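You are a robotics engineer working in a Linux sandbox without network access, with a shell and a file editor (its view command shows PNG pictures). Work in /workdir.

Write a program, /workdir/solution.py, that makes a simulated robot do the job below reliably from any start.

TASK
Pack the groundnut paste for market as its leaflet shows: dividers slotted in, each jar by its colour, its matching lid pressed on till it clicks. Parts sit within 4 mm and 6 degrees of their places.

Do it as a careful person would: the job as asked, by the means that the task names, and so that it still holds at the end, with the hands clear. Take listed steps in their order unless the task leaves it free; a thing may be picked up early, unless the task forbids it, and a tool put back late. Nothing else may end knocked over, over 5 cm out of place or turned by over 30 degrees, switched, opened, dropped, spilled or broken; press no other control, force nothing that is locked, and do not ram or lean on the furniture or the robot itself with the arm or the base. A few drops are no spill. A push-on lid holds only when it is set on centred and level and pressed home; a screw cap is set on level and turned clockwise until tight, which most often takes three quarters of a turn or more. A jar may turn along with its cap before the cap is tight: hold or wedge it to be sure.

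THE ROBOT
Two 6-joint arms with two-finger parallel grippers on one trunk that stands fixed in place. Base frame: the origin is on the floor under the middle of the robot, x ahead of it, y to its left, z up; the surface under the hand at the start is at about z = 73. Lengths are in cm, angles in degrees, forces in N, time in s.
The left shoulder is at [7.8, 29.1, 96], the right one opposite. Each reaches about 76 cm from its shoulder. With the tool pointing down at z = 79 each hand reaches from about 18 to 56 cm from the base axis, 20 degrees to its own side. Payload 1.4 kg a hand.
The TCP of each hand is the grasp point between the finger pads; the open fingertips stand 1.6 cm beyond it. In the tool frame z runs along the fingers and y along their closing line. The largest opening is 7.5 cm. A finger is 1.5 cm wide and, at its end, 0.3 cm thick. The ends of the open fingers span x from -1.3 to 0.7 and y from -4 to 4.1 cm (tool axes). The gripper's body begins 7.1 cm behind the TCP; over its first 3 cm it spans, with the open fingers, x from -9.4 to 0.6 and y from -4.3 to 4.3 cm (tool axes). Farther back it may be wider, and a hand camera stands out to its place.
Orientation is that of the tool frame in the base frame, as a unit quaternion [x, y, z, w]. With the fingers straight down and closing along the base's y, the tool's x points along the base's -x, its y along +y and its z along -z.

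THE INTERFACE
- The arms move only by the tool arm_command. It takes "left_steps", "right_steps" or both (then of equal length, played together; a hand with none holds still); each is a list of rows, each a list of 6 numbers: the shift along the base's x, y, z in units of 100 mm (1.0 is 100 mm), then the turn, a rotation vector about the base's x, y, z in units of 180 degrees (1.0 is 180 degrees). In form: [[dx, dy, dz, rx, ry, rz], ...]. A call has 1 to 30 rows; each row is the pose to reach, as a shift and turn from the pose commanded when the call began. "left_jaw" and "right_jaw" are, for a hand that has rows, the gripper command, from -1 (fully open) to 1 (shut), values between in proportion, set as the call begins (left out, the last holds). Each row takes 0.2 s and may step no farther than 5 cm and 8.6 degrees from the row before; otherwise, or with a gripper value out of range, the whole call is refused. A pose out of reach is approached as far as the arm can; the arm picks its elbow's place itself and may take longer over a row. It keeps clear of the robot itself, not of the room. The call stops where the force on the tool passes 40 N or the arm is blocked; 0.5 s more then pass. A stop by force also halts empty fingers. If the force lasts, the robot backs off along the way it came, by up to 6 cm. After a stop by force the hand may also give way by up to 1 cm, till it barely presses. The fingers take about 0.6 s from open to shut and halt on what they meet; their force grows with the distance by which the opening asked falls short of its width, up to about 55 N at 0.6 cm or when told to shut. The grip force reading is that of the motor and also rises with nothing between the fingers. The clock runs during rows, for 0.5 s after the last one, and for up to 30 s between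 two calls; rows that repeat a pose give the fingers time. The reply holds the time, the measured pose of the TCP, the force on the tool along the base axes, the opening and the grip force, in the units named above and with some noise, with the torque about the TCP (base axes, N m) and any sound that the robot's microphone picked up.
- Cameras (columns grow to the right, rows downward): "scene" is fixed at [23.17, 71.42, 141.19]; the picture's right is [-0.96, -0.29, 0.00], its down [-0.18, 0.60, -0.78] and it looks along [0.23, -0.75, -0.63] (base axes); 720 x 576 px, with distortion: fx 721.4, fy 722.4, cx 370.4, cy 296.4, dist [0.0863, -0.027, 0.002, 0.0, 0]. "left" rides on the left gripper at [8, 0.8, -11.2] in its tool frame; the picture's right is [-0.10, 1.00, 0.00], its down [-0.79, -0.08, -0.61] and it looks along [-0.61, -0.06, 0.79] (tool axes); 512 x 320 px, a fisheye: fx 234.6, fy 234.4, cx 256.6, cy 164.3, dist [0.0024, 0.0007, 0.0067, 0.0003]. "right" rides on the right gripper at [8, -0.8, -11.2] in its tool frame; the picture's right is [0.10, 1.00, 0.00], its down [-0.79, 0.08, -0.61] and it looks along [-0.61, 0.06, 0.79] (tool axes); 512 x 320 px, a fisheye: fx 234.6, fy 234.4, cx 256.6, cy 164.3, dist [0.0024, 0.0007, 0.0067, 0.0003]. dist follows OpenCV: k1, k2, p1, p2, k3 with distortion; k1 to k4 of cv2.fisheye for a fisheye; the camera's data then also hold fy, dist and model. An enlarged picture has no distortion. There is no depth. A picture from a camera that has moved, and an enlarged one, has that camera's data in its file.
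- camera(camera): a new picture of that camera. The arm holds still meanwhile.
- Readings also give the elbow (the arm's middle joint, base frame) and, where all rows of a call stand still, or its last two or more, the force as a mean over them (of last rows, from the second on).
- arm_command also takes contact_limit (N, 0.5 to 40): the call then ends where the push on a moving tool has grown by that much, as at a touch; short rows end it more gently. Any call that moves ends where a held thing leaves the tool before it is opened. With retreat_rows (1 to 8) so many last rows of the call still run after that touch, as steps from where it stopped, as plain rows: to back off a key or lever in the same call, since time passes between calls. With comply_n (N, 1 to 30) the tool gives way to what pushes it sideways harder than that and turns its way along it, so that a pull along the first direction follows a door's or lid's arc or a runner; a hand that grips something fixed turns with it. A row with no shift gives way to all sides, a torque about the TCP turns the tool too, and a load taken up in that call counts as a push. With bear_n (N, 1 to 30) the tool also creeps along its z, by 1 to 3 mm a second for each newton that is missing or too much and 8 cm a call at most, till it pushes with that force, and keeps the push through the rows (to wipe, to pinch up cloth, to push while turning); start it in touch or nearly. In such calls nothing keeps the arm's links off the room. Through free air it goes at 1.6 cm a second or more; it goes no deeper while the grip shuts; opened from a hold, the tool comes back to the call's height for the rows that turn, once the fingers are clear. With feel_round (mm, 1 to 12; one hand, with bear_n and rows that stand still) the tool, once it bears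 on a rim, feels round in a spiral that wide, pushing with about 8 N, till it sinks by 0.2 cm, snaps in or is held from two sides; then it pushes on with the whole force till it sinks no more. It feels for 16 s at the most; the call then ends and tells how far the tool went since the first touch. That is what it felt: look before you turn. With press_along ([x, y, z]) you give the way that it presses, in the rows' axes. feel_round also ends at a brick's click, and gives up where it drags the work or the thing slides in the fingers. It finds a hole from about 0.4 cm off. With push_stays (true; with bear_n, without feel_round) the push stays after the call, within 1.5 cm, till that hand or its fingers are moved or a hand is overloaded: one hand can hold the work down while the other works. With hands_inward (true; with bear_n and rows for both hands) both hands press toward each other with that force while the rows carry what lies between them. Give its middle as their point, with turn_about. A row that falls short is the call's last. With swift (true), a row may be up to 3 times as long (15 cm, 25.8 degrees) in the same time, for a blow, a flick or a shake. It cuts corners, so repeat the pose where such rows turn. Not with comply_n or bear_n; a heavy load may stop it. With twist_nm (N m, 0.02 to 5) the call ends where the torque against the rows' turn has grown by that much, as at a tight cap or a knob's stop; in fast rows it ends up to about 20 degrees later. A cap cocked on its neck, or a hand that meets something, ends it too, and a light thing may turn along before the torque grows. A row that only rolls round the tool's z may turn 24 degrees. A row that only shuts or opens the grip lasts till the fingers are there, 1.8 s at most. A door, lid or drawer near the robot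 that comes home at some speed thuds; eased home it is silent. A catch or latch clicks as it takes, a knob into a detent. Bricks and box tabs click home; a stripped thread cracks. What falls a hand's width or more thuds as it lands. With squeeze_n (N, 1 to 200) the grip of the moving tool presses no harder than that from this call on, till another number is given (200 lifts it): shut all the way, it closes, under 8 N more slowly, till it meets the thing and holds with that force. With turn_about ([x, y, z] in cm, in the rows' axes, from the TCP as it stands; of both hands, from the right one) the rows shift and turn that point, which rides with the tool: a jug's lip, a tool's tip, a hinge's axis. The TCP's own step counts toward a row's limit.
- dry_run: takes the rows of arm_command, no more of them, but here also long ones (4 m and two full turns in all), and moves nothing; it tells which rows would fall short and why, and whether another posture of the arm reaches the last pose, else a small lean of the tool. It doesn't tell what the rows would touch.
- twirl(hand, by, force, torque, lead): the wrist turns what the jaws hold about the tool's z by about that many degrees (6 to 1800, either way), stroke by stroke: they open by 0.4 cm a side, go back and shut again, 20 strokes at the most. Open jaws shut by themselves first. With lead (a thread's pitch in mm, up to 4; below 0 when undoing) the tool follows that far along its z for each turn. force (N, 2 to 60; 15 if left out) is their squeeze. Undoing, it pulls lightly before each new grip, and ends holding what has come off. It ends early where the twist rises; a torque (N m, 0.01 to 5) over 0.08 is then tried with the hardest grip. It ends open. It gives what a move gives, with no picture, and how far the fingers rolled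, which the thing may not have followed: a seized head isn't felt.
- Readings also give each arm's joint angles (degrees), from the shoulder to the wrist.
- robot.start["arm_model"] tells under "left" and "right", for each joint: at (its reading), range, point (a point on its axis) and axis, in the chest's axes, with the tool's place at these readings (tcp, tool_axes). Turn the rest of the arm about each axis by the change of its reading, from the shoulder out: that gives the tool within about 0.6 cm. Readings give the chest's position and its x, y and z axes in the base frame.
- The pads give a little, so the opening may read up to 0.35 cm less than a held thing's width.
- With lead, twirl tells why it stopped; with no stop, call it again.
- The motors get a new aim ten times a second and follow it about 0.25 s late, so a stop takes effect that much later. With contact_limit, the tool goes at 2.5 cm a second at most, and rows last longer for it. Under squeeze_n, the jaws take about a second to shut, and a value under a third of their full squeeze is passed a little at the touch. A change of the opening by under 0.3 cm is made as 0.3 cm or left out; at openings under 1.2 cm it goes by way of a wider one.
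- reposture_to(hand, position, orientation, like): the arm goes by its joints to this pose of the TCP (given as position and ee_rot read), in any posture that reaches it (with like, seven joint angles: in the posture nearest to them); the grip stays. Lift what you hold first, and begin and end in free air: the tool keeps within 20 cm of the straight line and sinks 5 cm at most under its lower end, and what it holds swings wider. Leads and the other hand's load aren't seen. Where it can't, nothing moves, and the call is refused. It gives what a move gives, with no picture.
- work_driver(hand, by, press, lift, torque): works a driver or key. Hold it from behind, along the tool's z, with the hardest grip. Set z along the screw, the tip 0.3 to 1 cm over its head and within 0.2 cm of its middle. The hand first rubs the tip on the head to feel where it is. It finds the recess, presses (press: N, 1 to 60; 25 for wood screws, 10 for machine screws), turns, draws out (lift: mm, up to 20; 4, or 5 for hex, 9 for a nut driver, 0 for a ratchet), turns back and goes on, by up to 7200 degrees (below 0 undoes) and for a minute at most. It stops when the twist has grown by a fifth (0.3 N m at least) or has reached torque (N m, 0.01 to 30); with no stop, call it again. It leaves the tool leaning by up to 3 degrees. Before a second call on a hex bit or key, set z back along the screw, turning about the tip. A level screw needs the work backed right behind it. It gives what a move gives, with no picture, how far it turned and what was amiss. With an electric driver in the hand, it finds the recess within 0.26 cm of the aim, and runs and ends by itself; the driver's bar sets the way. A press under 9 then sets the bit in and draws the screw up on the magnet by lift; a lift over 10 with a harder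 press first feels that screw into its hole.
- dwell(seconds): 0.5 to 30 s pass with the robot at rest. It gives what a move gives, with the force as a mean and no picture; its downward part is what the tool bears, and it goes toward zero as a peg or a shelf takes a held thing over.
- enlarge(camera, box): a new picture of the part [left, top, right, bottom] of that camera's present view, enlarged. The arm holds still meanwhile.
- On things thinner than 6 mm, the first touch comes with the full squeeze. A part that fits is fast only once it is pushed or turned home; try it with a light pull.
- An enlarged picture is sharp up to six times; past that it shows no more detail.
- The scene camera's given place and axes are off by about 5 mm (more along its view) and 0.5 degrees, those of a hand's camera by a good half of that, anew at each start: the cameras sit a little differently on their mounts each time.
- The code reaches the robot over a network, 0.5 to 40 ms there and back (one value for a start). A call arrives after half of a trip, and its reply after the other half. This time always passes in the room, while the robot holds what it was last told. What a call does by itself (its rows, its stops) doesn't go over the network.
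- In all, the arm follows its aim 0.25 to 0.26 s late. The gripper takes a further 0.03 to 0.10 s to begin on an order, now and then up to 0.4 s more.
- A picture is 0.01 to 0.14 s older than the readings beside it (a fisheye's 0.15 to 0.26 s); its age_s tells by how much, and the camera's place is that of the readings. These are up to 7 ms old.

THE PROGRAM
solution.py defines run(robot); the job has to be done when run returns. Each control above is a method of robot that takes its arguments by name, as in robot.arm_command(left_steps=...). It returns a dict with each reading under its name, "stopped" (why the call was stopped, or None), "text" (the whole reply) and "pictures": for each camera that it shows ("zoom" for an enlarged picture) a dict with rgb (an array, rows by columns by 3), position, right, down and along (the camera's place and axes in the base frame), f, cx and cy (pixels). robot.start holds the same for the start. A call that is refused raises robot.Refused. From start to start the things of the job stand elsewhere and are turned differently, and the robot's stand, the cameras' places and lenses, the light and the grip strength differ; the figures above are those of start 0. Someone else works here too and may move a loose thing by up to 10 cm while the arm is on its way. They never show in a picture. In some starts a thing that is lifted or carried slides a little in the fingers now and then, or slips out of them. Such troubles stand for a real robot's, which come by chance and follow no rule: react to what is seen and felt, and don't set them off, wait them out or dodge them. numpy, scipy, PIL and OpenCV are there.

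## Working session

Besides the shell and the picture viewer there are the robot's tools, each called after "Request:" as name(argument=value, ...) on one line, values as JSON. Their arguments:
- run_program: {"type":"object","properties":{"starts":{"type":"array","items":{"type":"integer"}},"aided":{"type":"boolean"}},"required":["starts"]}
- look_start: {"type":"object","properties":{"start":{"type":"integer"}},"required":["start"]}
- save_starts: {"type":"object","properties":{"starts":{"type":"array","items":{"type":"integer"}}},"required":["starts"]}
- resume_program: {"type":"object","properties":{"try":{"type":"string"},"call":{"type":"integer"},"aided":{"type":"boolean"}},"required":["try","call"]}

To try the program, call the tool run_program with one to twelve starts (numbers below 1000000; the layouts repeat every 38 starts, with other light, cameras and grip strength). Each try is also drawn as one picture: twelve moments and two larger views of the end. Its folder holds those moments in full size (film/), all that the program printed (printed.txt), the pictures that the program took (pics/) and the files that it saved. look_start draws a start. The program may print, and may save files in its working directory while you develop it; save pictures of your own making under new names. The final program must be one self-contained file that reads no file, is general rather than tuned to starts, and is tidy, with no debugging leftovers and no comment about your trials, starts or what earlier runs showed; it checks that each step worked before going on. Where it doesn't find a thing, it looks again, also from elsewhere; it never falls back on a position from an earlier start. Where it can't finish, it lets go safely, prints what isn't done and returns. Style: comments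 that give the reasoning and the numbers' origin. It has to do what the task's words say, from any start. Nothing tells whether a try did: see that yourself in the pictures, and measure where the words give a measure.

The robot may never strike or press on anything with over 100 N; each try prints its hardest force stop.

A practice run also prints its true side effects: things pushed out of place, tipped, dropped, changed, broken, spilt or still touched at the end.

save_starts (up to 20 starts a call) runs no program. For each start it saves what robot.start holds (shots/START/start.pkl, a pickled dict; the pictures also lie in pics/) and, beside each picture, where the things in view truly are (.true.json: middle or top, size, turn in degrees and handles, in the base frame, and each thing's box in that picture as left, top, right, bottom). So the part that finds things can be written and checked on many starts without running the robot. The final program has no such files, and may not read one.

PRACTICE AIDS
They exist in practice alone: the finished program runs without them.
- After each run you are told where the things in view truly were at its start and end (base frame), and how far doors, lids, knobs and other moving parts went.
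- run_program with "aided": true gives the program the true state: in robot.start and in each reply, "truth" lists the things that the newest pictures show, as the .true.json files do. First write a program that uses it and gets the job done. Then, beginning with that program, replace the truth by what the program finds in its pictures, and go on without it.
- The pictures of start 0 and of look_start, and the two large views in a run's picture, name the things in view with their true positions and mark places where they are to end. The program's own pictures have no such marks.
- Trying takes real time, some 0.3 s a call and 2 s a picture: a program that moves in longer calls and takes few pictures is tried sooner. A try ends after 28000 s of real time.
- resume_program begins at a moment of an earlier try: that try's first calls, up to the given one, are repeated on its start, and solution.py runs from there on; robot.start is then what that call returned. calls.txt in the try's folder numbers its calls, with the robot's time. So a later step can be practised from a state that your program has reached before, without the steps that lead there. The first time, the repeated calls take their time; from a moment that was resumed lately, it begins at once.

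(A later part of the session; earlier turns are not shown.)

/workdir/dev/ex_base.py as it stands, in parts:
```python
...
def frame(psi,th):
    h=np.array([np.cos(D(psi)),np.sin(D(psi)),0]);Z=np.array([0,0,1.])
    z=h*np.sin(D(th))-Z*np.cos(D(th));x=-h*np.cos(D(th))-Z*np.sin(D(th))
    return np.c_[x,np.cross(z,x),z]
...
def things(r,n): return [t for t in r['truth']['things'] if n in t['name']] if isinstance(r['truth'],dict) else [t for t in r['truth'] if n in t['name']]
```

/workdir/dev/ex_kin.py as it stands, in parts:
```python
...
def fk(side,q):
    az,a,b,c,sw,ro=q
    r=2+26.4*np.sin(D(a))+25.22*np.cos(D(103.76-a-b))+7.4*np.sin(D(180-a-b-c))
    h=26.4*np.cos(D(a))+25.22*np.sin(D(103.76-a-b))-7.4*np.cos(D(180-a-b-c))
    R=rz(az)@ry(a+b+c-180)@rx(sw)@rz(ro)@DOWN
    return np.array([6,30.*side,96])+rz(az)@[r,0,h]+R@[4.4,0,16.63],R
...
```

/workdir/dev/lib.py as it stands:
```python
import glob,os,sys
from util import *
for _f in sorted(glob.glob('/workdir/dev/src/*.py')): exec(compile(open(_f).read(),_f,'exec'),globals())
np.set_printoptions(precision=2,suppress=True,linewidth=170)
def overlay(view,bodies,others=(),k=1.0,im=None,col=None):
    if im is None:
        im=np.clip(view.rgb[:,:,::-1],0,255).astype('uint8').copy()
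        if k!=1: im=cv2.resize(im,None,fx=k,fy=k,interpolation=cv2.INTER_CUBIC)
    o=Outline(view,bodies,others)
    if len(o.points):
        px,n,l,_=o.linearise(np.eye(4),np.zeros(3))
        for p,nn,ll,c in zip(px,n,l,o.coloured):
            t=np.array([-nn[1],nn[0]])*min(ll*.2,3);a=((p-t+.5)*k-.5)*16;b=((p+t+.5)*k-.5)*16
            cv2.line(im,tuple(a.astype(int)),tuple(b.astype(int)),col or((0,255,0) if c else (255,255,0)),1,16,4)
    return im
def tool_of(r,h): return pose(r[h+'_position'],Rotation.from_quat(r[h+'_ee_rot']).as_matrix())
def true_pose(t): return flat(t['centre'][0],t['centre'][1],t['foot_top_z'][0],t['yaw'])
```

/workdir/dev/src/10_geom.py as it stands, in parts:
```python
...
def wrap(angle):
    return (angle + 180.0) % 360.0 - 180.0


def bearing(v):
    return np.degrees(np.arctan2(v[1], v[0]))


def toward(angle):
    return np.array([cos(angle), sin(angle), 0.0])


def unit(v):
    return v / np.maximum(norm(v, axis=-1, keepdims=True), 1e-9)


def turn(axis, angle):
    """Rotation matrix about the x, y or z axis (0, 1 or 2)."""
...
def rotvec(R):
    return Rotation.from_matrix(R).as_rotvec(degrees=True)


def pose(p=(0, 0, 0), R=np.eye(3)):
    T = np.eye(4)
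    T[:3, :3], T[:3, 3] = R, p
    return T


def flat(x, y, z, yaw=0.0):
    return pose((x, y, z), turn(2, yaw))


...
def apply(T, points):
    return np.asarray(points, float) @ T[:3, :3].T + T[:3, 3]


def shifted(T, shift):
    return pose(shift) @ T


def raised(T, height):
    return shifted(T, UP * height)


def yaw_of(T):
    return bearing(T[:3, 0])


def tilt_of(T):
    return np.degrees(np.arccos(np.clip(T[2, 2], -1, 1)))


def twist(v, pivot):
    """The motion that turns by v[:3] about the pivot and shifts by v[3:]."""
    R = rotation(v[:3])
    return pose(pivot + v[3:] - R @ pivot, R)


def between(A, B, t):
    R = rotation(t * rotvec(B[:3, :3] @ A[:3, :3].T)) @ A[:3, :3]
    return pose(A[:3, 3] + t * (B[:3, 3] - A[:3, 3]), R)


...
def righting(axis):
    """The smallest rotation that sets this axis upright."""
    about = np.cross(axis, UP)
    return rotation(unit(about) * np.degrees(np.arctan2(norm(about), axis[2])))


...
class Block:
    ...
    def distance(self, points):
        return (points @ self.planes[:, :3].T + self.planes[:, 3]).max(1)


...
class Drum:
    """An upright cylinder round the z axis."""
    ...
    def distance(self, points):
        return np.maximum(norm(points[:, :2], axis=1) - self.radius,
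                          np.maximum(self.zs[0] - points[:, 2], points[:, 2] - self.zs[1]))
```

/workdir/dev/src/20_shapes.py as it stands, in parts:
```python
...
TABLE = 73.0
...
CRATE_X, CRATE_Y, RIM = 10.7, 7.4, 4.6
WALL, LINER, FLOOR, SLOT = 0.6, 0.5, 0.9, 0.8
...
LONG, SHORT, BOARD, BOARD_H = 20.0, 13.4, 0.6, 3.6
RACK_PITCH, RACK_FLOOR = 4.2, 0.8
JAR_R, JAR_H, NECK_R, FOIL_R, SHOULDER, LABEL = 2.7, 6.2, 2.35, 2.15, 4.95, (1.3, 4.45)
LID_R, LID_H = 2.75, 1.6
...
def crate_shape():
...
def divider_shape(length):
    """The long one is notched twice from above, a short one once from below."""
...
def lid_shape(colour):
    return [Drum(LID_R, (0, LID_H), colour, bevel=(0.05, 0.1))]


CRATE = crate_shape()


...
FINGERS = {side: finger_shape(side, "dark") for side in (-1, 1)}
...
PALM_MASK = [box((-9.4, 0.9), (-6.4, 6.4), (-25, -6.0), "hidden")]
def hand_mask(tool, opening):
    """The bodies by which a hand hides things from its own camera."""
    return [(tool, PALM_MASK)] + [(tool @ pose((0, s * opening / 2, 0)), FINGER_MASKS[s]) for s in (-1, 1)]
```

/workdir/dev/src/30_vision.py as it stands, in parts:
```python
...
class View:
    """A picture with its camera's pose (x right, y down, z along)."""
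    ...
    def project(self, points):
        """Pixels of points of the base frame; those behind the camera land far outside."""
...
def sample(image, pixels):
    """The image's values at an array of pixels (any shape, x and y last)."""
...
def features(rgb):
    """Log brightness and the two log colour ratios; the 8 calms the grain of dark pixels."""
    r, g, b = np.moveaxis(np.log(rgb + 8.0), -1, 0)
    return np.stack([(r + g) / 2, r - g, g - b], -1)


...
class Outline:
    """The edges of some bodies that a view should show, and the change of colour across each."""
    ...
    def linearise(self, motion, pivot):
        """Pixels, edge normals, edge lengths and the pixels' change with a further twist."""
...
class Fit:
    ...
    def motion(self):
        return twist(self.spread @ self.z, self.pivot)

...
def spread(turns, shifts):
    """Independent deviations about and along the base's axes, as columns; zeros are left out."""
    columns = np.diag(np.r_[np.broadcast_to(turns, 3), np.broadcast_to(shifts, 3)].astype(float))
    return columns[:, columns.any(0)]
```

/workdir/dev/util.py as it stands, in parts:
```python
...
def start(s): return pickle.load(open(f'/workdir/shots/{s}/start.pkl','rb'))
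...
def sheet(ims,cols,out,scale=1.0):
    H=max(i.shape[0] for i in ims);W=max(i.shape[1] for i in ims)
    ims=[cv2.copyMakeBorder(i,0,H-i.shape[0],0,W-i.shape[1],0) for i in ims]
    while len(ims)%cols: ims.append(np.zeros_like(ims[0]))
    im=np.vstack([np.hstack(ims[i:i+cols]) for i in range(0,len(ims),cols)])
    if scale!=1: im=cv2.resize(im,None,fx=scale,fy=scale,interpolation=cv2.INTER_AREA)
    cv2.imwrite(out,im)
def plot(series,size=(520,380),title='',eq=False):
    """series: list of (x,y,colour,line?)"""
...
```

```bash
cd /workdir/dev; cat > p.py <<'EOF'
from util import *
ims=[]
for j,n in enumerate('az a b c sw roll'.split()):
    S=[]
    for s,c in((3,(255,0,0)),(0,(0,0,255))):
        o=pickle.load(open(f'../runs/012_start{s}/log.pkl','rb'))['ramp']
        S.append(([x[0][j] for x in o],[x[1][j] for x in o],c))
    ims.append(plot(S,(330,260),n+' ramp'))
for j,n in enumerate('az a b c sw roll'.split()):
    S=[]
    for s,c in((3,(255,0,0)),(0,(0,0,255))):
        o=pickle.load(open(f'../runs/012_start{s}/log.pkl','rb'))['pulse']
        S.append(([x[0][j] for x in o],[x[1][j] for x in o],c,0))
    ims.append(plot(S,(330,260),n+' pulse'))
sheet(ims,6,'v/a.png')
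EOF
python3 p.py
```

```text
(no output)
```

View /workdir/dev/v/a.png

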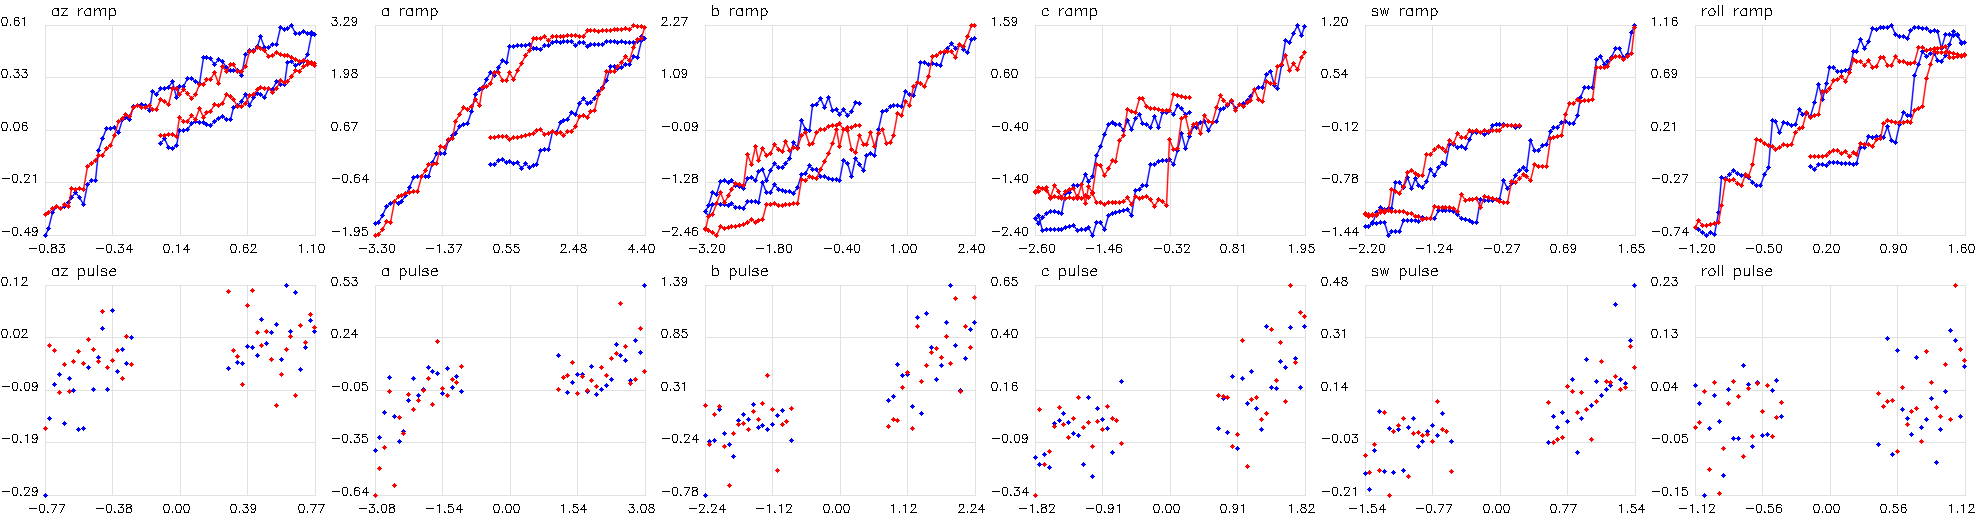

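```bash
cd /workdir/dev; python3 - <<'EOF'
from util import *
s=start(0);print(s.keys());
for h in ('left','right'):
    print(h,{k:v for k,v in s['arm_model'][h].items() if k!='joints'} if isinstance(s['arm_model'][h],dict) else s['arm_model'][h])
    for j in s['arm_model'][h].get('joints',[]):print(j)
print({str(start(i)['arm_model'])==str(s['arm_model']) for i in range(40)},{str(start(i)['chest position']) for i in range(40)})
print({k:v for k,v in s['pictures']['left'].items() if k!='rgb'})
for i in range(0,40,4): print(start(i)['left_position'],start(i)['right_position'])
EOF
cat ../runs/012_start0/calls.txt | head -5 | cut -c1-400
```

```text
dict_keys(['stopped', 'text', 'clock', 'left_position', 'left_ee_rot', 'left_wrist_force', 'left_ft_torque', 'left_opening', 'left_gripper_force', 'left_joint angles', 'left_elbow', 'right_position', 'right_ee_rot', 'right_wrist_force', 'right_ft_torque', 'right_opening', 'right_gripper_force', 'right_joint angles', 'right_elbow', 'chest position', 'chest axes', 'pictures', 'arm_model'])
left {'at': [27.28, 8.93, 0.0, 93.39, 77.59, 90.27, 26.74], 'range': [[-148.0, 173.0], [-88.0, 118.0], [0.0, 0.0], [2.0, 175.0], [-88.0, 88.0], [2.0, 178.0], [-118.0, 118.0]], 'point': [[6.0, 30.0, -4.09], [7.78, 29.08, 0.0], [7.78, 29.08, 0.0], [11.42, 27.2, 26.08], [33.83, 15.65, 26.72], [37.35, 13.83, 19.32], [33.85, 15.65, 15.79]], 'axis': [[0.0, 0.0, -1.0], [0.4583, 0.8888, 0.0], [0.0, 0.0, 0.0], [0.4583, 0.8888, 0.0], [0.4583, 0.8888, 0.0], [0.8888, -0.4583, 0.0016], [-0.0035, -0.0034, 1.0]], 'slides': [False, False, False, False, False, False, False], 'tcp': [29.5, 15.74, 2.67], 'tool_axes': [[-1.0, 0.0095, -0.0035], [0.0094, 1.0, 0.0035], [0.0035, 0.0034, -1.0]]}
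right {'at': [31.86, 16.56, 0.0, 91.33, 71.99, 89.94, 31.14], 'range': [[-148.0, 173.0], [-88.0, 118.0], [0.0, 0.0], [2.0, 175.0], [-88.0, 88.0], [2.0, 178.0], [-118.0, 118.0]], 'point': [[6.0, -30.0, -4.09], [7.7, -28.94, 0.0], [7.7, -28.94, 0.0], [14.09, -24.97, 25.31], [35.46, -11.69, 23.49], [38.83, -9.6, 16.1], [35.48, -11.68, 12.56]], 'axis': [[0.0, 0.0, 1.0], [-0.5278, 0.8493, 0.0], [0.0, 0.0, 0.0], [-0.5278, 0.8493, 0.0], [-0.5278, 0.8493, 0.0], [-0.8493, -0.5278, -0.0021], [0.0012, 0.0021, -1.0]], 'slides': [False, False, False, False, False, False, False], 'tcp': [31.09, -11.71, -0.55], 'tool_axes': [[-0.9999, -0.0126, -0.0013], [-0.0126, 0.9999, 0.0021], [0.0012, 0.0021, -1.0]]}
{False, True} {'[0.01, 0.01, 96.02]', '[-0.0, -0.0, 96.0]', '[0.0, -0.01, 95.98]', '[-0.01, 0.01, 96.0]', '[0.01, 0.0, 96.01]', '[-0.0, 0.0, 96.01]', '[0.0, 0.01, 95.99]', '[0.01, -0.03, 96.01]', '[0.01, -0.0, 95.99]', '[0.0, 0.01, 96.0]', '[-0.01, -0.0, 95.99]', '[-0.01, -0.0, 95.98]', '[-0.01, 0.01, 96.01]', '[0.0, -0.0, 96.0]', '[-0.02, -0.01, 96.0]', '[0.01, 0.01, 95.99]', '[-0.02, 0.0, 96.0]', '[-0.0, 0.02, 95.99]', '[-0.02, 0.02, 95.98]', '[0.01, 0.01, 96.0]', '[-0.0, -0.0, 96.02]', '[-0.01, -0.02, 96.0]', '[0.0, 0.0, 96.01]', '[0.01, -0.01, 95.99]', '[0.02, -0.01, 96.01]', '[0.01, 0.01, 96.01]', '[0.01, 0.02, 96.0]', '[0.01, 0.0, 95.99]', '[0.0, -0.01, 96.0]', '[-0.0, -0.01, 96.0]', '[0.02, -0.01, 95.99]', '[-0.0, 0.01, 96.01]'}
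{'position': array([ 21.46,  16.51, 109.87]), 'right': array([0.1082, 0.9942, 0.0032]), 'down': array([ 0.7843, -0.0873,  0.6142]), 'along': array([ 0.6109, -0.0639, -0.7891]), 'f': 234.6, 'cx': 256.6, 'cy': 164.3, 'fy': 234.4, 'dist': array([0.0024, 0.0007, 0.0067, 0.0003]), 'model': 'fisheye', 'age_s': 0.195}
[29.51, 15.74, 98.66] [31.08, -11.71, 95.45]
[26.67, 29.16, 98.6] [26.75, -3.97, 95.41]
[28.72, 27.19, 97.97] [29.88, -39.95, 95.04]
[31.49, 24.04, 97.44] [26.87, -4.91, 98.2]
[27.17, 1.98, 98.97] [27.98, -18.09, 100.88]
[36.83, 24.75, 95.43] [32.26, -7.91, 95.43]
[24.56, 48.54, 98.66] [31.12, -11.28, 98.33]
[30.46, 13.92, 95.49] [30.32, -13.5, 100.92]
[30.14, 39.37, 95.33] [28.04, -27.81, 100.14]
[33.55, 51.09, 95.62] [30.54, -12.83, 95.43]
1 2.8 s arm_command
2 5.7 s arm_command
3 9.6 s arm_command
4 10.3 s arm_command
5 11.0 s arm_command
```

```bash
cd /workdir/dev; cat > src/40_arm.py <<'EOF'


# ---------------------------------------------------------------------------
# An arm. Its joints are: swing, shoulder, elbow, wrist pitch, wrist side, roll.
# The lengths and ranges are those of robot.start["arm_model"].
# ---------------------------------------------------------------------------

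UPPER_ARM, FOREARM, WRIST, STRAIGHT = 26.4, 25.22, 7.4, 13.76
TOOL_FROM_WRIST = np.array([4.4, 0.0, 16.63])
DOWN = np.diag([-1.0, 1.0, -1.0])
# The ranges less some room for the dither; the elbow stays well short of straight.
LOWEST = np.array([-120.0, -60.0, 26.0, -85.0, -80.0, -115.0])
HIGHEST = np.array([120.0, 110.0, 165.0, 85.0, 80.0, 115.0])
# Friction holds each joint until its command is about this far off. The signs
# make the joints' swings cancel at the tool, so that dithered rows stay short.
DEAD_BAND = np.array([0.55, 2.2, -1.6, -1.3, -1.1, 0.8])
FULL_OPENING = 7.5


def shoulder(side):
    return np.array([6.0, 30.0 * side, 96.0])


def forward(side, q):
    a, b, c = np.cumsum(q[1:4])
    out = 2.0 + UPPER_ARM * sin(a) + FOREARM * sin(b - STRAIGHT) + WRIST * sin(c)
    up = UPPER_ARM * cos(a) + FOREARM * cos(b - STRAIGHT) + WRIST * cos(c)
    R = turn(2, q[0]) @ turn(1, c - 180) @ turn(0, q[4]) @ turn(2, q[5]) @ DOWN
    return pose(shoulder(side) + out * toward(q[0]) + up * UP + R @ TOOL_FROM_WRIST, R)


def inverse(side, T):
    """The joints for a tool pose; beyond its reach the arm comes out straight."""
    wrist = T[:3, 3] - T[:3, :3] @ TOOL_FROM_WRIST - shoulder(side)
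    swing = bearing(wrist)
    M = turn(2, -swing) @ T[:3, :3] @ DOWN
    pitch = 180 + bearing((M[2, 2], M[0, 2]))
    out, up = norm(wrist[:2]) - 2.0 - WRIST * sin(pitch), wrist[2] - WRIST * cos(pitch)
    bend = np.degrees(np.arccos(np.clip(
        (out ** 2 + up ** 2 - UPPER_ARM ** 2 - FOREARM ** 2) / (2 * UPPER_ARM * FOREARM), -1, 1)))
    a = bearing((up, out)) - bearing((UPPER_ARM + FOREARM * cos(bend), FOREARM * sin(bend)))
    b = bend + STRAIGHT
    return np.array([swing, a, b, pitch - a - b, -np.degrees(np.arcsin(M[1, 2])), bearing((M[1, 1], M[1, 0]))])


def attitude(heading, tilt):
    """Tool axes with a level closing line, the fingers leaning from straight down toward the heading."""
    return turn(2, heading) @ turn(1, -tilt) @ DOWN


class Trouble(Exception):
    """A step did not go as planned; the text says what was seen or felt."""


class Arm:
    """Takes and gives true poses: `offsets` holds how far the joints lie from their readings."""

    def __init__(self, robot, name):
        self.robot, self.name, self.side = robot, name, 1 if name == "left" else -1
        self.offsets = np.zeros(6)
        self.heard = ""
        self.take(robot.start)
        # Where the joints would come to rest without friction; all rows count from here.
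        self.rest = self.joints
        self.given_mount = self.mount = inv(self.tool) @ View(robot.start["pictures"][name]).T
        self.held, self.grip = None, None

    def take(self, reply):
        R = Rotation.from_quat(reply[self.name + "_ee_rot"]).as_matrix()
        self.joints = inverse(self.side, pose(reply[self.name + "_position"], R))
        self.opening = reply[self.name + "_opening"]
        self.reply = reply

    @property
    def tool(self):
        return forward(self.side, self.joints + self.offsets)

    @property
    def aim(self):
        return forward(self.side, self.rest + self.offsets)

    def solve(self, T):
        return inverse(self.side, T) - self.offsets

    def slack(self, T):
        """Degrees left to the nearest joint limit; below zero out of reach."""
        q = self.solve(T)
        return min((q - LOWEST).min(), (HIGHEST - q).min())

    def look(self, window):
        """An enlarged picture of the hand's camera, with the best known pose of that camera."""
        view = View(self.robot.enlarge(camera=self.name, box=list(window))["pictures"]["zoom"])
        self.joints = inverse(self.side, view.T @ inv(self.given_mount))
        view.T = self.tool @ self.mount
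        return view

    def play(self, path, opening=None, **options):
        """Runs rows through these joint readings, in as many calls as it takes."""
        if opening is not None:
            options[self.name + "_jaw"] = float(1 - 2 * opening / FULL_OPENING)
        for first in range(0, len(path), 30):
            part, base = path[first:first + 30], forward(self.side, self.rest)
            options[self.name + "_steps"] = [
                [*((T[:3, 3] - base[:3, 3]) / 10).tolist(), *(rotvec(T[:3, :3] @ base[:3, :3].T) / 180).tolist()]
                for T in (forward(self.side, q) for q in part)]
            self.take(self.robot.arm_command(**options))
            if self.reply["stopped"]:
                self.rest = self.joints
                raise Trouble(f"the {self.name} arm was stopped: {self.reply['stopped']}")
            self.rest = part[-1]

    def rows(self, poses, pace):
        """Joint readings along a chain of poses, `pace` cm or 2.5 times as many degrees apart."""
        chain = [self.aim] + list(poses)
        spans = [max(d, a / 2.5) for d, a in map(gap, chain, chain[1:])]
        marks = np.r_[0, np.cumsum(spans) + 1e-6 * np.arange(1, len(chain))]
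        path = []
        for mark in np.linspace(0, marks[-1], int(np.ceil(marks[-1] / pace)) + 1)[1:]:
            i = min(np.searchsorted(marks, mark), len(spans))
            T = between(chain[i - 1], chain[i], (mark - marks[i - 1]) / (marks[i] - marks[i - 1]))
            path.append(np.clip(self.solve(T), LOWEST, HIGHEST))
        return path

    def glide(self, poses, pace=2.5, **options):
        """A plain move, which friction leaves up to 1 cm off."""
        path = self.rows(poses, pace)
        self.play(path + path[-1:], **options)

    def ease(self, goal, pace=0.4, free=True, **options):
        """A move that ends within about 1 mm.

        The commands swing across each joint's dead band, which cancels the friction
        while the joints themselves hardly swing, and the swing fades out at the end.
        In free air the arm's resting place then also shows how much it sags.
        """
        path = self.rows([goal], pace)
        sizes = np.r_[np.full(len(path), 1.05), np.linspace(1.05, 0.4, 10), 0]
        path += path[-1:] * 11
        self.play([q + DEAD_BAND * size * (-1) ** (i // 2) for i, (q, size) in enumerate(zip(path, sizes))], **options)
        if free:
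            self.rest = self.rest + 0.7 * (self.joints - self.rest)

    def jaws(self, opening, rows=3, **options):
        self.play([self.rest] * rows, opening, **options)
EOF
cat > src/50_world.py <<'EOF'


# ---------------------------------------------------------------------------
# The map of the bench, and the cameras' errors
# ---------------------------------------------------------------------------

# Parts of a hand's picture: the fingers with what they hold, and all that is not hidden by the hand.
NEAR, WIDE = (106, 0, 406, 260), (46, 0, 466, 260)


class Thing:
    def __init__(self, kind, T, colour=None):
        self.kind, self.colour, self.T = kind, colour, T
        self.solids, self.hull = SHAPES[kind](colour), HULLS[kind]
        self.seat = None        # its pose in the crate's frame, once it is packed

    def __str__(self):
        return {"long": "long divider", "short": "short divider"}.get(self.kind, f"{self.colour or 'the'} {self.kind}")


class Bench:
    """Knows where things are, and learns the cameras' errors from every sight of the crate.

    A Kalman filter holds the joint offsets of both arms, the scene camera's twist
    and the crate's x, y and yaw.
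    """

    CRATE = slice(18, 21)

    def __init__(self, robot):
        self.robot = robot
        self.arms = [Arm(robot, "left"), Arm(robot, "right")]
        self.state = np.zeros(21)
        joints, scene = [1.0, 1.2, 1.2, 1.5, 1.5, 3.0], [0.5] * 3 + [0.6] * 3
        self.cov = np.diag(np.square(joints * 2 + scene + [2.0, 2.0, 5.0]))
        for i, arm in enumerate(self.arms):
            arm.offsets = self.state[6 * i:6 * i + 6]
        self.crate, self.things = None, []

    def bodies(self, *but):
        return [(thing.T, thing.solids) for thing in self.things if thing not in but]

    def background(self, arm, *but):
        """All that can hide, or lie behind, the given things in a hand's picture."""
        if arm.held:
            arm.held.T = arm.tool @ arm.grip
        return self.bodies(*but) + hand_mask(arm.tool, arm.opening)

    def put_crate(self, T):
        self.state[self.CRATE] = T[0, 3], T[1, 3], yaw_of(T)
        self.crate.T = T
        for thing in self.things:
            if thing.seat is not None:
                thing.T = T @ thing.seat

    def loosen_crate(self, shift, angle):
        """The crate may have moved by so much."""
        self.cov[self.CRATE, self.CRATE] += np.diag(np.square([shift, shift, angle]))

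    def sight_crate(self, view, arm=None):
        """Fits the crate and updates the filter and the view. Returns the crate's pose as this view shows it."""
        pivot = self.crate.T[:3, 3] + RIM * UP
        # The twist by which each number of the state would move the crate in the view.
        H = np.zeros((6, 21))
        H[[3, 4, 2], [18, 19, 20]] = 1
        if arm:
            first, others = 6 * self.arms.index(arm), self.background(arm, self.crate)
            moves = [forward(arm.side, arm.joints + arm.offsets + 0.01 * e) @ inv(arm.tool) for e in np.eye(6)]
        else:
            first, others = 12, self.bodies(self.crate)
            moves = [twist(0.01 * e, view.T[:3, 3]) for e in np.eye(6)]
        for j, M in enumerate(moves):
            H[:, first + j] = -np.r_[rotvec(M[:3, :3]), apply(M, pivot) - pivot] / 0.01
        # Play in the joints, which no offset explains, is about 0.3 degrees and 1 mm.
        play = np.diag(np.square([0.3] * 3 + [0.1] * 3)) * (1 if arm else 0.1)
        for shift, angle in ((0.05, 0.1), (1.5, 5.0)):
            cov = self.cov.copy()
            cov[self.CRATE, self.CRATE] += np.diag(np.square([shift, shift, angle]))
            root = np.linalg.cholesky(H @ cov @ H.T + play)
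            fit = Fit([view], [(self.crate.T, CRATE)], others, pivot, root)
            note("crate", fit)
            if fit.score > 0.5 and fit.count > 40 and norm(fit.z) < 5:
                break
        else:
            raise Trouble("the crate is not where it was")
        seen = inv(view.T) @ fit.motion @ self.crate.T
        gain = cov @ H.T @ np.linalg.inv(root).T
        self.state += gain @ fit.z
        self.cov = cov - gain @ (np.eye(6) - fit.cov) @ gain.T
        self.cov[first:first + 6, first:first + 6] += np.eye(6) * (0.04 ** 2 if arm else 0)
        self.put_crate(flat(*self.state[18:20], TABLE, self.state[20]))
        view.T = arm.tool @ arm.mount if arm else twist((gain @ fit.z)[12:18], view.T[:3, 3]) @ view.T
        return view.T @ seen

    def sight_fingers(self, view, arm):
        """The camera sits up to 4 mm off its given mount; its picture of the fingers tells how."""
        fingers = [(arm.tool @ pose((0, s * arm.opening / 2, 0)), FINGERS[s]) for s in (-1, 1)]
        fit = Fit([view], fingers, self.bodies() + [(arm.tool, PALM_MASK)], view.T[:3, 3], spread(0.2, 0.25))
        note("fingers", fit)
        if fit.score > 0.35:
            view.T = inv(fit.motion) @ view.T
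            arm.mount = inv(arm.tool) @ view.T

    def sight(self, view, arm, thing, shift):
        """Finds a standing thing again, which was known to within `shift`."""
        yaw = 0 if thing.kind in ROUND else 3 * shift
        fit = Fit([view], [(thing.T, thing.solids)], self.background(arm, thing), thing.T[:3, 3] + UP,
                  spread([0.4, 0.4, yaw], [shift, shift, 0.15]))
        note(str(thing), fit)
        if fit.score < 0.45 or fit.count < 15:
            raise Trouble(f"the {thing} is not where it was")
        thing.T = fit.motion @ thing.T

    def sight_held(self, view, arm):
        """Finds how the held thing sits in the fingers: it can slide and turn along the pads."""
        thing, axes = arm.held, np.kron(np.eye(2), arm.tool[:3, :3])
        for slide, angle in ((0.25, 3.0), (0.8, 10.0)):
            others = self.background(arm, thing)
            fit = Fit([view], [(thing.T, thing.solids)], others, arm.tool[:3, 3],
                      axes @ spread([0.6, angle, 0.6], [slide, 0.1, slide]))
            note("held " + str(thing), fit)
            if fit.score > 0.45 and fit.count > 15:
                thing.T = fit.motion @ thing.T
                arm.grip = inv(arm.tool) @ thing.T
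                return
        raise Trouble(f"the {thing} is not seen in the fingers")
EOF
python3 - <<'EOF'
s=open('src/20_shapes.py').read()
s=s.replace('''CRATE = crate_shape()
''','''def rack_shape():
    rails = [box((-5, 5), (k * RACK_PITCH + s * 0.4, k * RACK_PITCH + s * 0.9), (RACK_FLOOR, 1.8), "table")
             for k in (-1, 0, 1) for s in (-1, 1)]
    return [box((-5, 5), (-5.5, 5.5), (0, RACK_FLOOR), "table")] + rails


CRATE = crate_shape()
SHAPES = {"crate": lambda _: CRATE, "rack": lambda _: rack_shape(), "long": lambda _: divider_shape(LONG),
          "short": lambda _: divider_shape(SHORT), "jar": jar_shape, "lid": lid_shape}
ROUND = ("jar", "lid")
# Plainer solids, for keeping clear of things.
HULLS = {
    "crate": [box((-CRATE_X, CRATE_X), (-CRATE_Y, CRATE_Y), (0, FLOOR), "wood")]
    + [box((-CRATE_X, CRATE_X), (s * CRATE_Y, s * (CRATE_Y - WALL - LINER)), (0, RIM), "wood") for s in (-1, 1)]
    + [box((s * CRATE_X, s * (CRATE_X - WALL - LINER)), (-CRATE_Y, CRATE_Y), (0, RIM), "wood") for s in (-1, 1)],
    "rack": [box((-5, 5), (-5.5, 5.5), (0, 1.8), "wood")],
    "long": [box((-LONG / 2, LONG / 2), (-BOARD / 2, BOARD / 2), (0, BOARD_H), "pale")],
    "short": [box((-SHORT / 2, SHORT / 2), (-BOARD / 2, BOARD / 2), (0, BOARD_H), "pale")],
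    "jar": [Drum(JAR_R, (0, JAR_H), "paste")],
    "lid": [Drum(LID_R, (0, LID_H), "paste")],
}
''')
open('src/20_shapes.py','w').write(s)
EOF
python3 - <<'EOF'
import sys;sys.path.insert(0,'/workdir/dev')
from lib import *
exec(open('/workdir/dev/ex_base.py').read().split('class A')[0]);exec(open('/workdir/dev/ex_kin.py').read().split('class B')[0])
q=np.array([-20,30,80,40,10,30.]);p,R=fk(1,q);print(p,forward(1,q)[:3,3],abs(R-forward(1,q)[:3,:3]).max(),inverse(1,forward(1,q)),abs(frame(20,30)-attitude(20,30)).max())
EOF
```

```text
[52.34 13.9  93.29] [52.34 13.9  93.29] 1.1102230246251565e-16 [-20.  30.  80.  40.  10.  30.] 5.551115123125783e-17
```

```bash
cd /workdir/dev; cat > src/60_plan.py <<'EOF'


# ---------------------------------------------------------------------------
# Choosing grasps
# ---------------------------------------------------------------------------

# Per kind: the height of the fingertips over its foot, its width there, and the
# openings to take it and to let it go in the crate.
TIP = {"long": 1.6, "short": 1.6, "jar": 3.9, "lid": 0.35}
WIDTH = {"long": BOARD, "short": BOARD, "jar": 2 * JAR_R, "lid": 2 * LID_R}
TAKE = {"long": 3.6, "short": 3.6, "jar": FULL_OPENING, "lid": FULL_OPENING}
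LEAVE = {"long": 1.8, "short": 1.8, "jar": 6.1, "lid": 6.2}
# Where along a divider it may be taken; a short one has the long one under its middle.
ALONG = {"long": (0.0, -5.0, -7.0), "short": (-2.6,), "jar": (0.0,), "lid": (0.0,)}
# A lean adds reach, but lowers the camera behind the fingers toward the table.
TILTS = (5, 12, 19, 26, 32, 37, 41, 45, 48)


def hand_points(opening):
    """Balls that cover a hand, in tool axes: centres and radii. The first 72 are the fingers."""
    levels = np.array([(1.55, -0.4, 0.25), (0.6, -1.3, 0.45), (-0.35, -2.2, 0.6), (-1.3, -3.1, 0.8),
                       (-3.3, -5.6, 1.6), (-5.3, -8.0, 2.4)])
    balls = [(x, s * (opening / 2 + y), z, 0.1 if z > -2 else 0.4) for s in (-1, 1) for z, back, thick in levels
             for x in (0.65, (0.65 + back) / 2, back) for y in (0, thick)]
    balls += [(x, y, z, 0.6) for x in (0.9, -4.2, -9.4) for y in (-6.4, -3.2, 0, 3.2, 6.4) for z in (-6.4, -10)]
    balls += [(4, 0, -11.5, 1.2), (8.2, -0.8, -11.5, 2.0), (8.2, 0.8, -11.5, 2.0), (-4.4, 0, -15, 4.0)]
    return np.array(balls)[:, :3], np.array(balls)[:, 3]


def room(points, radii, things):
    """The least gap between these balls and the things or the table."""
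    gaps = points[:, 2] - TABLE
    for thing in things:
        local = apply(inv(thing.T), points)
        for solid in thing.hull:
            gaps = np.minimum(gaps, solid.distance(local))
    return (gaps - radii).min()


class Hold:
    """How a hand takes a thing: the lean, the heading, and how far along a divider."""

    def __init__(self, arm, kind, tilt, along, heading):
        self.arm, self.kind, self.tilt, self.along, self.heading = arm, kind, tilt, along, heading

    def tool(self, T):
        """The tool's pose for the thing standing at T."""
        heading = self.heading
        if self.kind not in ROUND:
            heading += (yaw_of(T) - heading + 90) % 180 - 90
        # The pinch lies 0.8 cm beyond the TCP, and the fingertips' corner is their lowest point.
        height = TIP[self.kind] + 1.55 * cos(self.tilt) + 0.65 * sin(self.tilt)
        spot = apply(T, (0, 0, TIP[self.kind])) + UP * (height - TIP[self.kind])
        return pose(spot + toward(heading) * (self.along - 0.8 * sin(self.tilt)), attitude(heading, self.tilt))


def best_holds(bench, thing, T, opening):
    """For each arm, lean and place along the thing, the cheapest hold at T with its cost."""
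    points, radii = hand_points(opening)
    others = [other for other in bench.things if other is not thing and norm(other.T[:2, 3] - T[:2, 3]) < 35]
    itself, best = Thing(thing.kind, T, thing.colour), {}
    for arm, tilt, along in itertools.product(bench.arms, TILTS, ALONG[thing.kind]):
        outward = bearing(T[:3, 3] - shoulder(arm.side))
        headings = outward + np.arange(-90, 91, 10) if thing.kind in ROUND else yaw_of(T) + np.array([0, 180])
        ranked = []
        for heading in headings:
            hold = Hold(arm, thing.kind, tilt, along, heading)
            tool = hold.tool(T)
            slack = min(arm.slack(tool), arm.slack(raised(tool, 8)))
            if slack > 0:
                strain = abs(tilt - 15) / 25 + abs(wrap(heading - outward)) / 120 + max(0, 15 - slack) / 6
                ranked.append((strain + abs(along) / 15, hold, tool))
        for strain, hold, tool in sorted(ranked, key=lambda entry: entry[0]):
            if strain >= best.get((arm, tilt, along), (np.inf,))[0]:
                break
            placed = apply(tool, points)
            free = min(room(placed[:72], radii[:72], others) + 0.3, room(placed[72:], radii[72:], others + [itself]))
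            cost = strain + 3 * max(0, 0.6 - free)
            if free > 0.1 and cost < best.get((arm, tilt, along), (np.inf,))[0]:
                best[arm, tilt, along] = cost, hold
    return best


def cheapest(takes, leaves):
    """A carry keeps its arm and lean: (cost, hold to take, hold to leave), or None."""
    pairs = [(takes[key][0] + leaves[key][0], takes[key][1], leaves[key][1]) for key in takes if key in leaves]
    return min(pairs, key=lambda pair: pair[0], default=None)
EOF
cat > src/70_skills.py <<'EOF'


# ---------------------------------------------------------------------------
# Skills
# ---------------------------------------------------------------------------

# A lidded jar in the crate stands 7.5 cm high, and a plain move may sag by 1 cm.
CRUISE = TABLE + 9.2
SQUEEZE = 30


def lowest(arm, tool):
    """The height of the lowest point of a hand and its load."""
    points, radii = hand_points(arm.opening)
    low = (apply(tool, points)[:, 2] - radii).min()
    if arm.held:
        low = min(low, apply(tool @ arm.grip, arm.held.hull[0].corners)[:, 2].min())
    return low


def travel(arm, goal, **options):
    """Up, over everything in a straight line, and down to the goal."""
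    start, poses = arm.aim, []
    joints = inverse(arm.side, start), inverse(arm.side, goal)
    for t in np.linspace(0, 1, 13):
        # The wrist turns as its joints would, so it never passes their limits.
        R = forward(arm.side, joints[0] + t * (joints[1] - joints[0]))[:3, :3]
        T = pose(between(start, goal, t)[:3, 3], R)
        poses.append(raised(T, max(0, CRUISE - lowest(arm, T))))
    arm.glide(poses + [goal], **options)


def park(arm):
    """To the side and high, out of the other arm's way and mostly out of the scene camera's."""
    goal = pose((26, 38 * arm.side, 99), DOWN)
    if gap(arm.aim, goal)[0] > 3:
        travel(arm, goal)


def calibrate(bench, arm):
    """Looks at the crate from three sides, which tells the arm's joint offsets and its camera's mount."""
    for swing, tilt in ((0, 10), (-50, 25), (50, 5)):
        middle = bench.crate.T[:3, 3]
        heading = bearing(middle - shoulder(arm.side)) + swing
        outward = unit((middle - shoulder(arm.side)) * [1, 1, 0])
        goal = pose(middle + 15 * UP - (4 + tilt / 3) * toward(heading), attitude(heading, tilt))
        while arm.slack(goal) < 8:
            goal = shifted(goal, -outward)
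        travel(arm, goal, opening=FULL_OPENING)
        arm.ease(goal)
        view = arm.look(NEAR)
        if swing == 0:
            bench.sight_fingers(view, arm)
        bench.sight_crate(view, arm)
        note("calibrated", arm, bench)


def take(bench, thing, hold):
    arm = hold.arm
    over = thing.hull[0].corners[:, 2].max() - TIP[thing.kind]
    travel(arm, raised(hold.tool(thing.T), over + 3), opening=TAKE[thing.kind])
    bench.sight(arm.look(NEAR), arm, thing, 1.0)
    arm.ease(raised(hold.tool(thing.T), over + 0.8), pace=0.8)
    bench.sight(arm.look(NEAR), arm, thing, 0.25)
    for _ in range(3):
        arm.ease(hold.tool(thing.T))
        bench.sight(arm.look(NEAR), arm, thing, 0.2)
        miss = hold.tool(thing.T)[:3, 3] - arm.tool[:3, 3]
        note("take miss", miss)
        if norm(miss) < 0.25:
            break
    arm.jaws(0, rows=7, squeeze_n=SQUEEZE)
    note("grip", arm.opening, arm.reply[arm.name + "_gripper_force"])
    if abs(arm.opening - WIDTH[thing.kind] + 0.1) > 0.35:
        raise Trouble(f"the fingers closed to {arm.opening} cm on the {thing}")
    arm.held, arm.grip = thing, inv(arm.tool) @ thing.T
    arm.grip[1, 3] = 0
    arm.ease(raised(arm.tool, 2.0))
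    bench.sight_held(arm.look(NEAR), arm)


def tool_for(arm, hold, T):
    """The tool's pose that puts the held thing at T."""
    planned = hold.tool(T)
    held = planned @ arm.grip
    if arm.held.kind in ROUND:
        return pose(T[:3, 3], righting(held[:3, 2]) @ held[:3, :3]) @ inv(arm.grip)
    return T @ flat(0, 0, 0, 0 if held[:3, 0] @ T[:3, 0] > 0 else 180) @ inv(arm.grip)


def misfit(thing, T):
    """How far a thing's foot lies beside the place T at its worst, and how high over it on average."""
    half = {"long": LONG / 2, "short": SHORT / 2}.get(thing.kind, 0)
    ends = apply(inv(T) @ thing.T, [(-half, 0, 0), (half, 0, 0)])
    ends = ends[np.argsort(ends[:, 0])] - [(-half, 0, 0), (half, 0, 0)]
    note("   ends", ends.ravel(), "tilt", tilt_of(inv(T) @ thing.T))
    return abs(ends[:, :2]).max(), ends[:, 2].mean()


def insert(bench, hold, seat):
    """Lowers the held divider or jar into its place in the crate."""
    arm, thing = hold.arm, hold.arm.held
    play = 0.18 if thing.kind == "jar" else 0.07

    def look():
        view = arm.look(NEAR)
        crate = bench.sight_crate(view, arm)
        bench.sight_held(view, arm)
        return crate @ seat

    def lower(place, height, **options):
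        arm.ease(tool_for(arm, hold, raised(place, height)), **options)
        place = look()
        return (place, *misfit(thing, place))

    travel(arm, tool_for(arm, hold, raised(bench.crate.T @ seat, CRUISE - TABLE - FLOOR)))
    place, _, _ = lower(look(), 7.0 if thing.kind == "jar" else 5.0, pace=0.8)
    for attempt in range(5):
        for _ in range(6):
            place, beside, height = lower(place, RIM - FLOOR + 0.45)
            if beside < play:
                break
        place, beside, height = lower(place, RIM - FLOOR - 0.7, pace=0.2, free=False)
        bench.loosen_crate(0.2, 0.7)
        if height < RIM - FLOOR - 0.35:
            break
    else:
        raise Trouble(f"the {thing} does not enter its place")
    place, beside, height = lower(place, 0.2 if thing.kind == "jar" else -0.1, free=False)
    arm.jaws(LEAVE[thing.kind])
    arm.held, thing.seat = None, seat
    bench.put_crate(bench.crate.T)
    arm.ease(raised(arm.tool, 3.5), pace=0.6)
    view = arm.look(NEAR)
    crate = bench.sight_crate(view, arm)
    bench.sight(view, arm, thing, 0.2)
    misfit(thing, crate @ seat)
    thing.seat = inv(crate) @ thing.T
EOF
python3 - <<'EOF'
s=open('src/40_arm.py').read()
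s=s.replace('''        path = self.rows([goal], pace)
        sizes''','''        shift, angle = gap(self.aim, goal)
        path = self.rows([goal], max(pace, shift / 18, angle / 45))
        sizes''')
open('src/40_arm.py','w').write(s)
EOF
cat > dbg.py <<'EOF'

# ---- development only
np.set_printoptions(precision=2,suppress=True,linewidth=200)
_N=[0];_CLOCK=[0]
def _overlay(view,bodies,others):
    im=np.clip(view.rgb[:,:,::-1],0,255).astype('uint8').copy()
    o=Outline(view,bodies,others)
    if len(o.points):
        px,n,l,_=o.linearise(np.eye(4),np.zeros(3))
        for p,nn,ll,c in zip(px,n,l,o.coloured):
            t=np.array([-nn[1],nn[0]])*min(ll*.15,2)
            cv2.line(im,tuple(((p-t)*16).astype(int)),tuple(((p+t)*16).astype(int)),(0,255,0) if c else (255,255,0),1,16,4)
    return im
def note(*a):
    if len(a)>1 and isinstance(a[1],Fit):
        f=a[1];_N[0]+=1
        print(f'    [{_N[0]}] {a[0]} score {f.score:.2f} n {f.count} z {norm(f.z):.1f}',f.spread@f.z)
        im=_overlay(f.views[0],[(f.motion@T,s) for T,s in f.bodies],f.others)
        cv2.putText(im,f'{_N[0]} {a[0]} {f.score:.2f}',(3,14),0,.5,(0,255,0),1)
        cv2.imwrite(f'f{_N[0]:04d}.jpg',im,[1,85])
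    elif a[0]=='calibrated': print('  calibrated',a[1].name,a[1].offsets,np.sqrt(np.diag(a[2].cov))[:12],a[2].state[18:])
    else: print(' ',*a)
_play=Arm.play
def _p(self,path,opening=None,**o):
    try:_play(self,path,opening,**o)
    finally:
        r=self.reply;t=r['text']
        snd=[l for l in t.split('\n') if 'sound' in l.lower() or 'hear' in l.lower() or 'click' in l.lower() or 'thud' in l.lower()]
        if snd or r['stopped']: print('  SOUND/STOP',snd,r['stopped'],r['clock'])
Arm.play=_p
def truth_map(bench,robot,noise=.5):
    rng=np.random.default_rng(0);L=robot.camera(camera='scene')['truth']
    L=L['things'] if isinstance(L,dict) else L
    rgb=None
    for t in L:
        T=flat(t['centre'][0]+noise*rng.normal(),t['centre'][1]+noise*rng.normal(),t['foot_top_z'][0],t['yaw']);n=t['name']
        if 'crate' in n: bench.crate=Thing('crate',T);bench.things.append(bench.crate);bench.put_crate(T)
        elif 'rack' in n: pass
        elif 'divider' in n: bench.things.append(Thing(n.split()[0],T))
        elif 'paste jar' in n: bench.things.append(Thing('jar',T,'red' if 'crunchy' in n else 'yellow'))
        elif 'lid' in n: bench.things.append(Thing('lid',T,None if 0 else 'red'))
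    v=View(robot.camera(camera='scene')['pictures']['scene'])
    for t in bench.things:
        if t.kind=='lid':
            c=features(sample(v.rgb,v.project(t.T[:3,3]+1.6*UP)[None]))[0];t.colour='red' if c[1]>c[2] else 'yellow';t.solids=lid_shape(t.colour)
    d=[t for t in bench.things if t.kind in('long','short')];m=np.mean([t.T[:3,3] for t in d],0)
    bench.things.append(Thing('rack',flat(m[0],m[1],TABLE,yaw_of(d[0].T))))
    print([str(t) for t in bench.things])
EOF
cat > e7.py <<'EOF'
def carry(bench,thing,seat):
    plan=cheapest(best_holds(bench,thing,thing.T,TAKE[thing.kind]),best_holds(bench,thing,bench.crate.T@seat,LEAVE[thing.kind]))
    if not plan: print('NO PLAN',thing);return
    c,a,b=plan;print('PLAN',thing,round(c,2),a.arm.name,a.tilt,a.along,round(a.heading),round(b.heading),a.arm.reply['clock'])
    for o in bench.arms:
        if o is not a.arm: park(o)
    take(bench,thing,a);insert(bench,b,seat)
def run(robot):
    bench=Bench(robot)
    for a in bench.arms: park(a)
    truth_map(bench,robot)
    for a in bench.arms[::-1]: calibrate(bench,a);park(a)
    T=bench.things
    carry(bench,[t for t in T if t.kind=='long'][0],flat(0,0,FLOOR))
    for t,s in zip([t for t in T if t.kind=='short'],(-1,1)): carry(bench,t,flat(s*CROSS_X,0,FLOOR,90))
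    for t,s in zip([t for t in T if t.kind=='jar' and t.colour=='red'],(1,0,-1)): carry(bench,t,flat(s*CELL_X,CELL_Y,FLOOR))
    for a in bench.arms: park(a)
EOF
cat > mk.sh <<'EOF'
#!/bin/bash
cd /workdir/dev; cat src/*.py "$@" > ../solution.py; python3 -m py_compile ../solution.py
EOF
chmod +x mk.sh; ./mk.sh dbg.py e7.py
```

```text
(no output)
```

Request:
run_program(starts=[3], aided=true)

```text
start 3: the program crashed; ended at 172 s after 89 calls; force stops 0; side effects: pc short0 is still touched; picture: runs/013_start3/film.png
truly, at the start (base frame, cm): market crate middle [48.6, 1.6, 75.3], turned -93.0 degrees; long divider middle [31.2, 0.1, 75.6], turned -58.0 degrees; short divider middle [24.1, -4.2, 75.6], turned -58.0 degrees; short divider middle [27.7, -2.0, 75.6], turned -58.0 degrees; smooth paste jar middle [62.5, 20.9, 76.1], turned 156.0 degrees; smooth paste jar middle [44.5, 26.9, 76.1], turned -85.0 degrees; smooth paste jar middle [30.3, 20.0, 76.1], turned -36.0 degrees; crunchy paste jar middle [53.5, 26.9, 76.1], turned -110.0 degrees; crunchy paste jar middle [48.4, 18.4, 76.1], turned 114.0 degrees; crunchy paste jar middle [36.6, 28.5, 76.1], turned -174.0 degrees; jar lid middle [55.2, -29.3, 73.8], turned 49.0 degrees; jar lid middle [44.3, -14.3, 73.8], turned 5.0 degrees; jar lid middle [32.5, -27.5, 73.8], turned -172.0 degrees; jar lid middle [53.1, -16.4, 73.8], turned 11.0 degrees; jar lid middle [45.0, -26.7, 73.8], turned -15.0 degrees; jar lid middle [31.6, -15.8, 73.8], turned 16.0 degrees
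truly, at the end (base frame, cm): market crate middle [48.8, 1.3, 75.3], turned -94.0 degrees; long divider middle [48.8, 1.2, 75.6], turned -94.0 degrees; short divider middle [49.7, 4.4, 77.7], turned -3.0 degrees; short divider middle [27.6, -2.1, 75.6], turned -60.0 degrees; smooth paste jar middle [62.5, 20.9, 76.1], turned 156.0 degrees; smooth paste jar middle [44.5, 26.9, 76.1], turned -85.0 degrees; smooth paste jar middle [30.3, 20.0, 76.1], turned -36.0 degrees; crunchy paste jar middle [53.5, 26.9, 76.1], turned -110.0 degrees; crunchy paste jar middle [48.4, 18.4, 76.1], turned 114.0 degrees; crunchy paste jar middle [36.6, 28.5, 76.1], turned -174.0 degrees; jar lid middle [55.2, -29.3, 73.8], turned 49.0 degrees; jar lid middle [44.3, -14.3, 73.8], turned 5.0 degrees; jar lid middle [32.5, -27.5, 73.8], turned -172.0 degrees; jar lid middle [53.1, -16.4, 73.8], turned 11.0 degrees; jar lid middle [45.0, -26.7, 73.8], turned -15.0 degrees; jar lid middle [31.6, -15.8, 73.8], turned 16.0 degrees
27 z 0.3 [-0.03  0.23 -0.   -0.02  0.    0.06]
     ends [ 0.16 -0.09  4.25  0.16 -0.03  4.15] tilt 0.46115184527603514
    [51] crate score 0.86 n 540 z 2.2 [-0.13 -0.29 -0.02 -0.24  0.06  0.05]
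    [52] held short divider score 0.79 n 25 z 0.9 [ 0.08  0.73 -0.03 -0.21  0.01 -0.04]
     ends [-0.25  0.    4.04 -0.26  0.02  3.79] tilt 1.0419281101669844
    [53] crate score 0.85 n 541 z 1.9 [-0.12 -0.22  0.22 -0.19  0.09  0.05]
    [54] held short divider score 0.75 n 25 z 0.3 [ 0.08  0.31 -0.03 -0.02 -0.    0.06]
     ends [-0.02  0.07  4.18 -0.02  0.06  4.08] tilt 0.46771635795425454
    [55] crate score 0.85 n 542 z 1.3 [-0.12 -0.2   0.21 -0.1   0.04  0.04]
    [56] held short divider score 0.67 n 20 z 0.3 [ 0.07  0.13 -0.03  0.01  0.    0.07]
     ends [0.15 0.02 4.29 0.15 0.01 4.31] tilt 0.05800065989371721
    [57] crate score 0.85 n 548 z 1.6 [-0.11 -0.23 -0.01 -0.14 -0.13 -0.02]
    [58] held short divider score 0.77 n 21 z 0.3 [ 0.1   0.14 -0.04 -0.04  0.01  0.03]
     ends [0.16 0.01 3.23 0.16 0.02 3.27] tilt 0.153631840025803
    [59] crate score 0.77 n 455 z 4.7 [-0.26 -0.18 -0.49  0.97 -0.41 -0.12]
    [60] held short divider score 0.84 n 14 z 0.1 [-0.02 -0.25 -0.   -0.   -0.   -0.02]
    [61] held short divider score 0.69 n 14 z 1.4 [ 0.06  2.65  0.01  0.8  -0.04  0.76]
Traceback (most recent call last):
  File "solution.py", line 1114, in run
    for t,s in zip([t for t in T if t.kind=='short'],(-1,1)): carry(bench,t,flat(s*CROSS_X,0,FLOOR,90))
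                                                              ~~~~~^^^^^^^^^^^^^^^^^^^^^^^^^^^^^^^^^^^^
  File "solution.py", line 1106, in carry
    take(bench,thing,a);insert(bench,b,seat)
                        ~~~~~~^^^^^^^^^^^^^^
  File "solution.py", line 1042, in insert
    place, beside, height = lower(place, 0.2 if thing.kind == "jar" else -0.1, free=False)
                            ~~~~~^^^^^^^^^^^^^^^^^^^^^^^^^^^^^^^^^^^^^^^^^^^^^^^^^^^^^^^^^
  File "solution.py", line 1026, in lower
    place = look()
  File "solution.py", line 1021, in look
    bench.sight_held(view, arm)
    ~~~~~~~~~~~~~~~~^^^^^^^^^^^
  File "solution.py", line 826, in sight_held
    raise Trouble(f"the {thing} is not seen in the fingers")
<run_path>.Trouble: the short divider is not seen in the fingers
```

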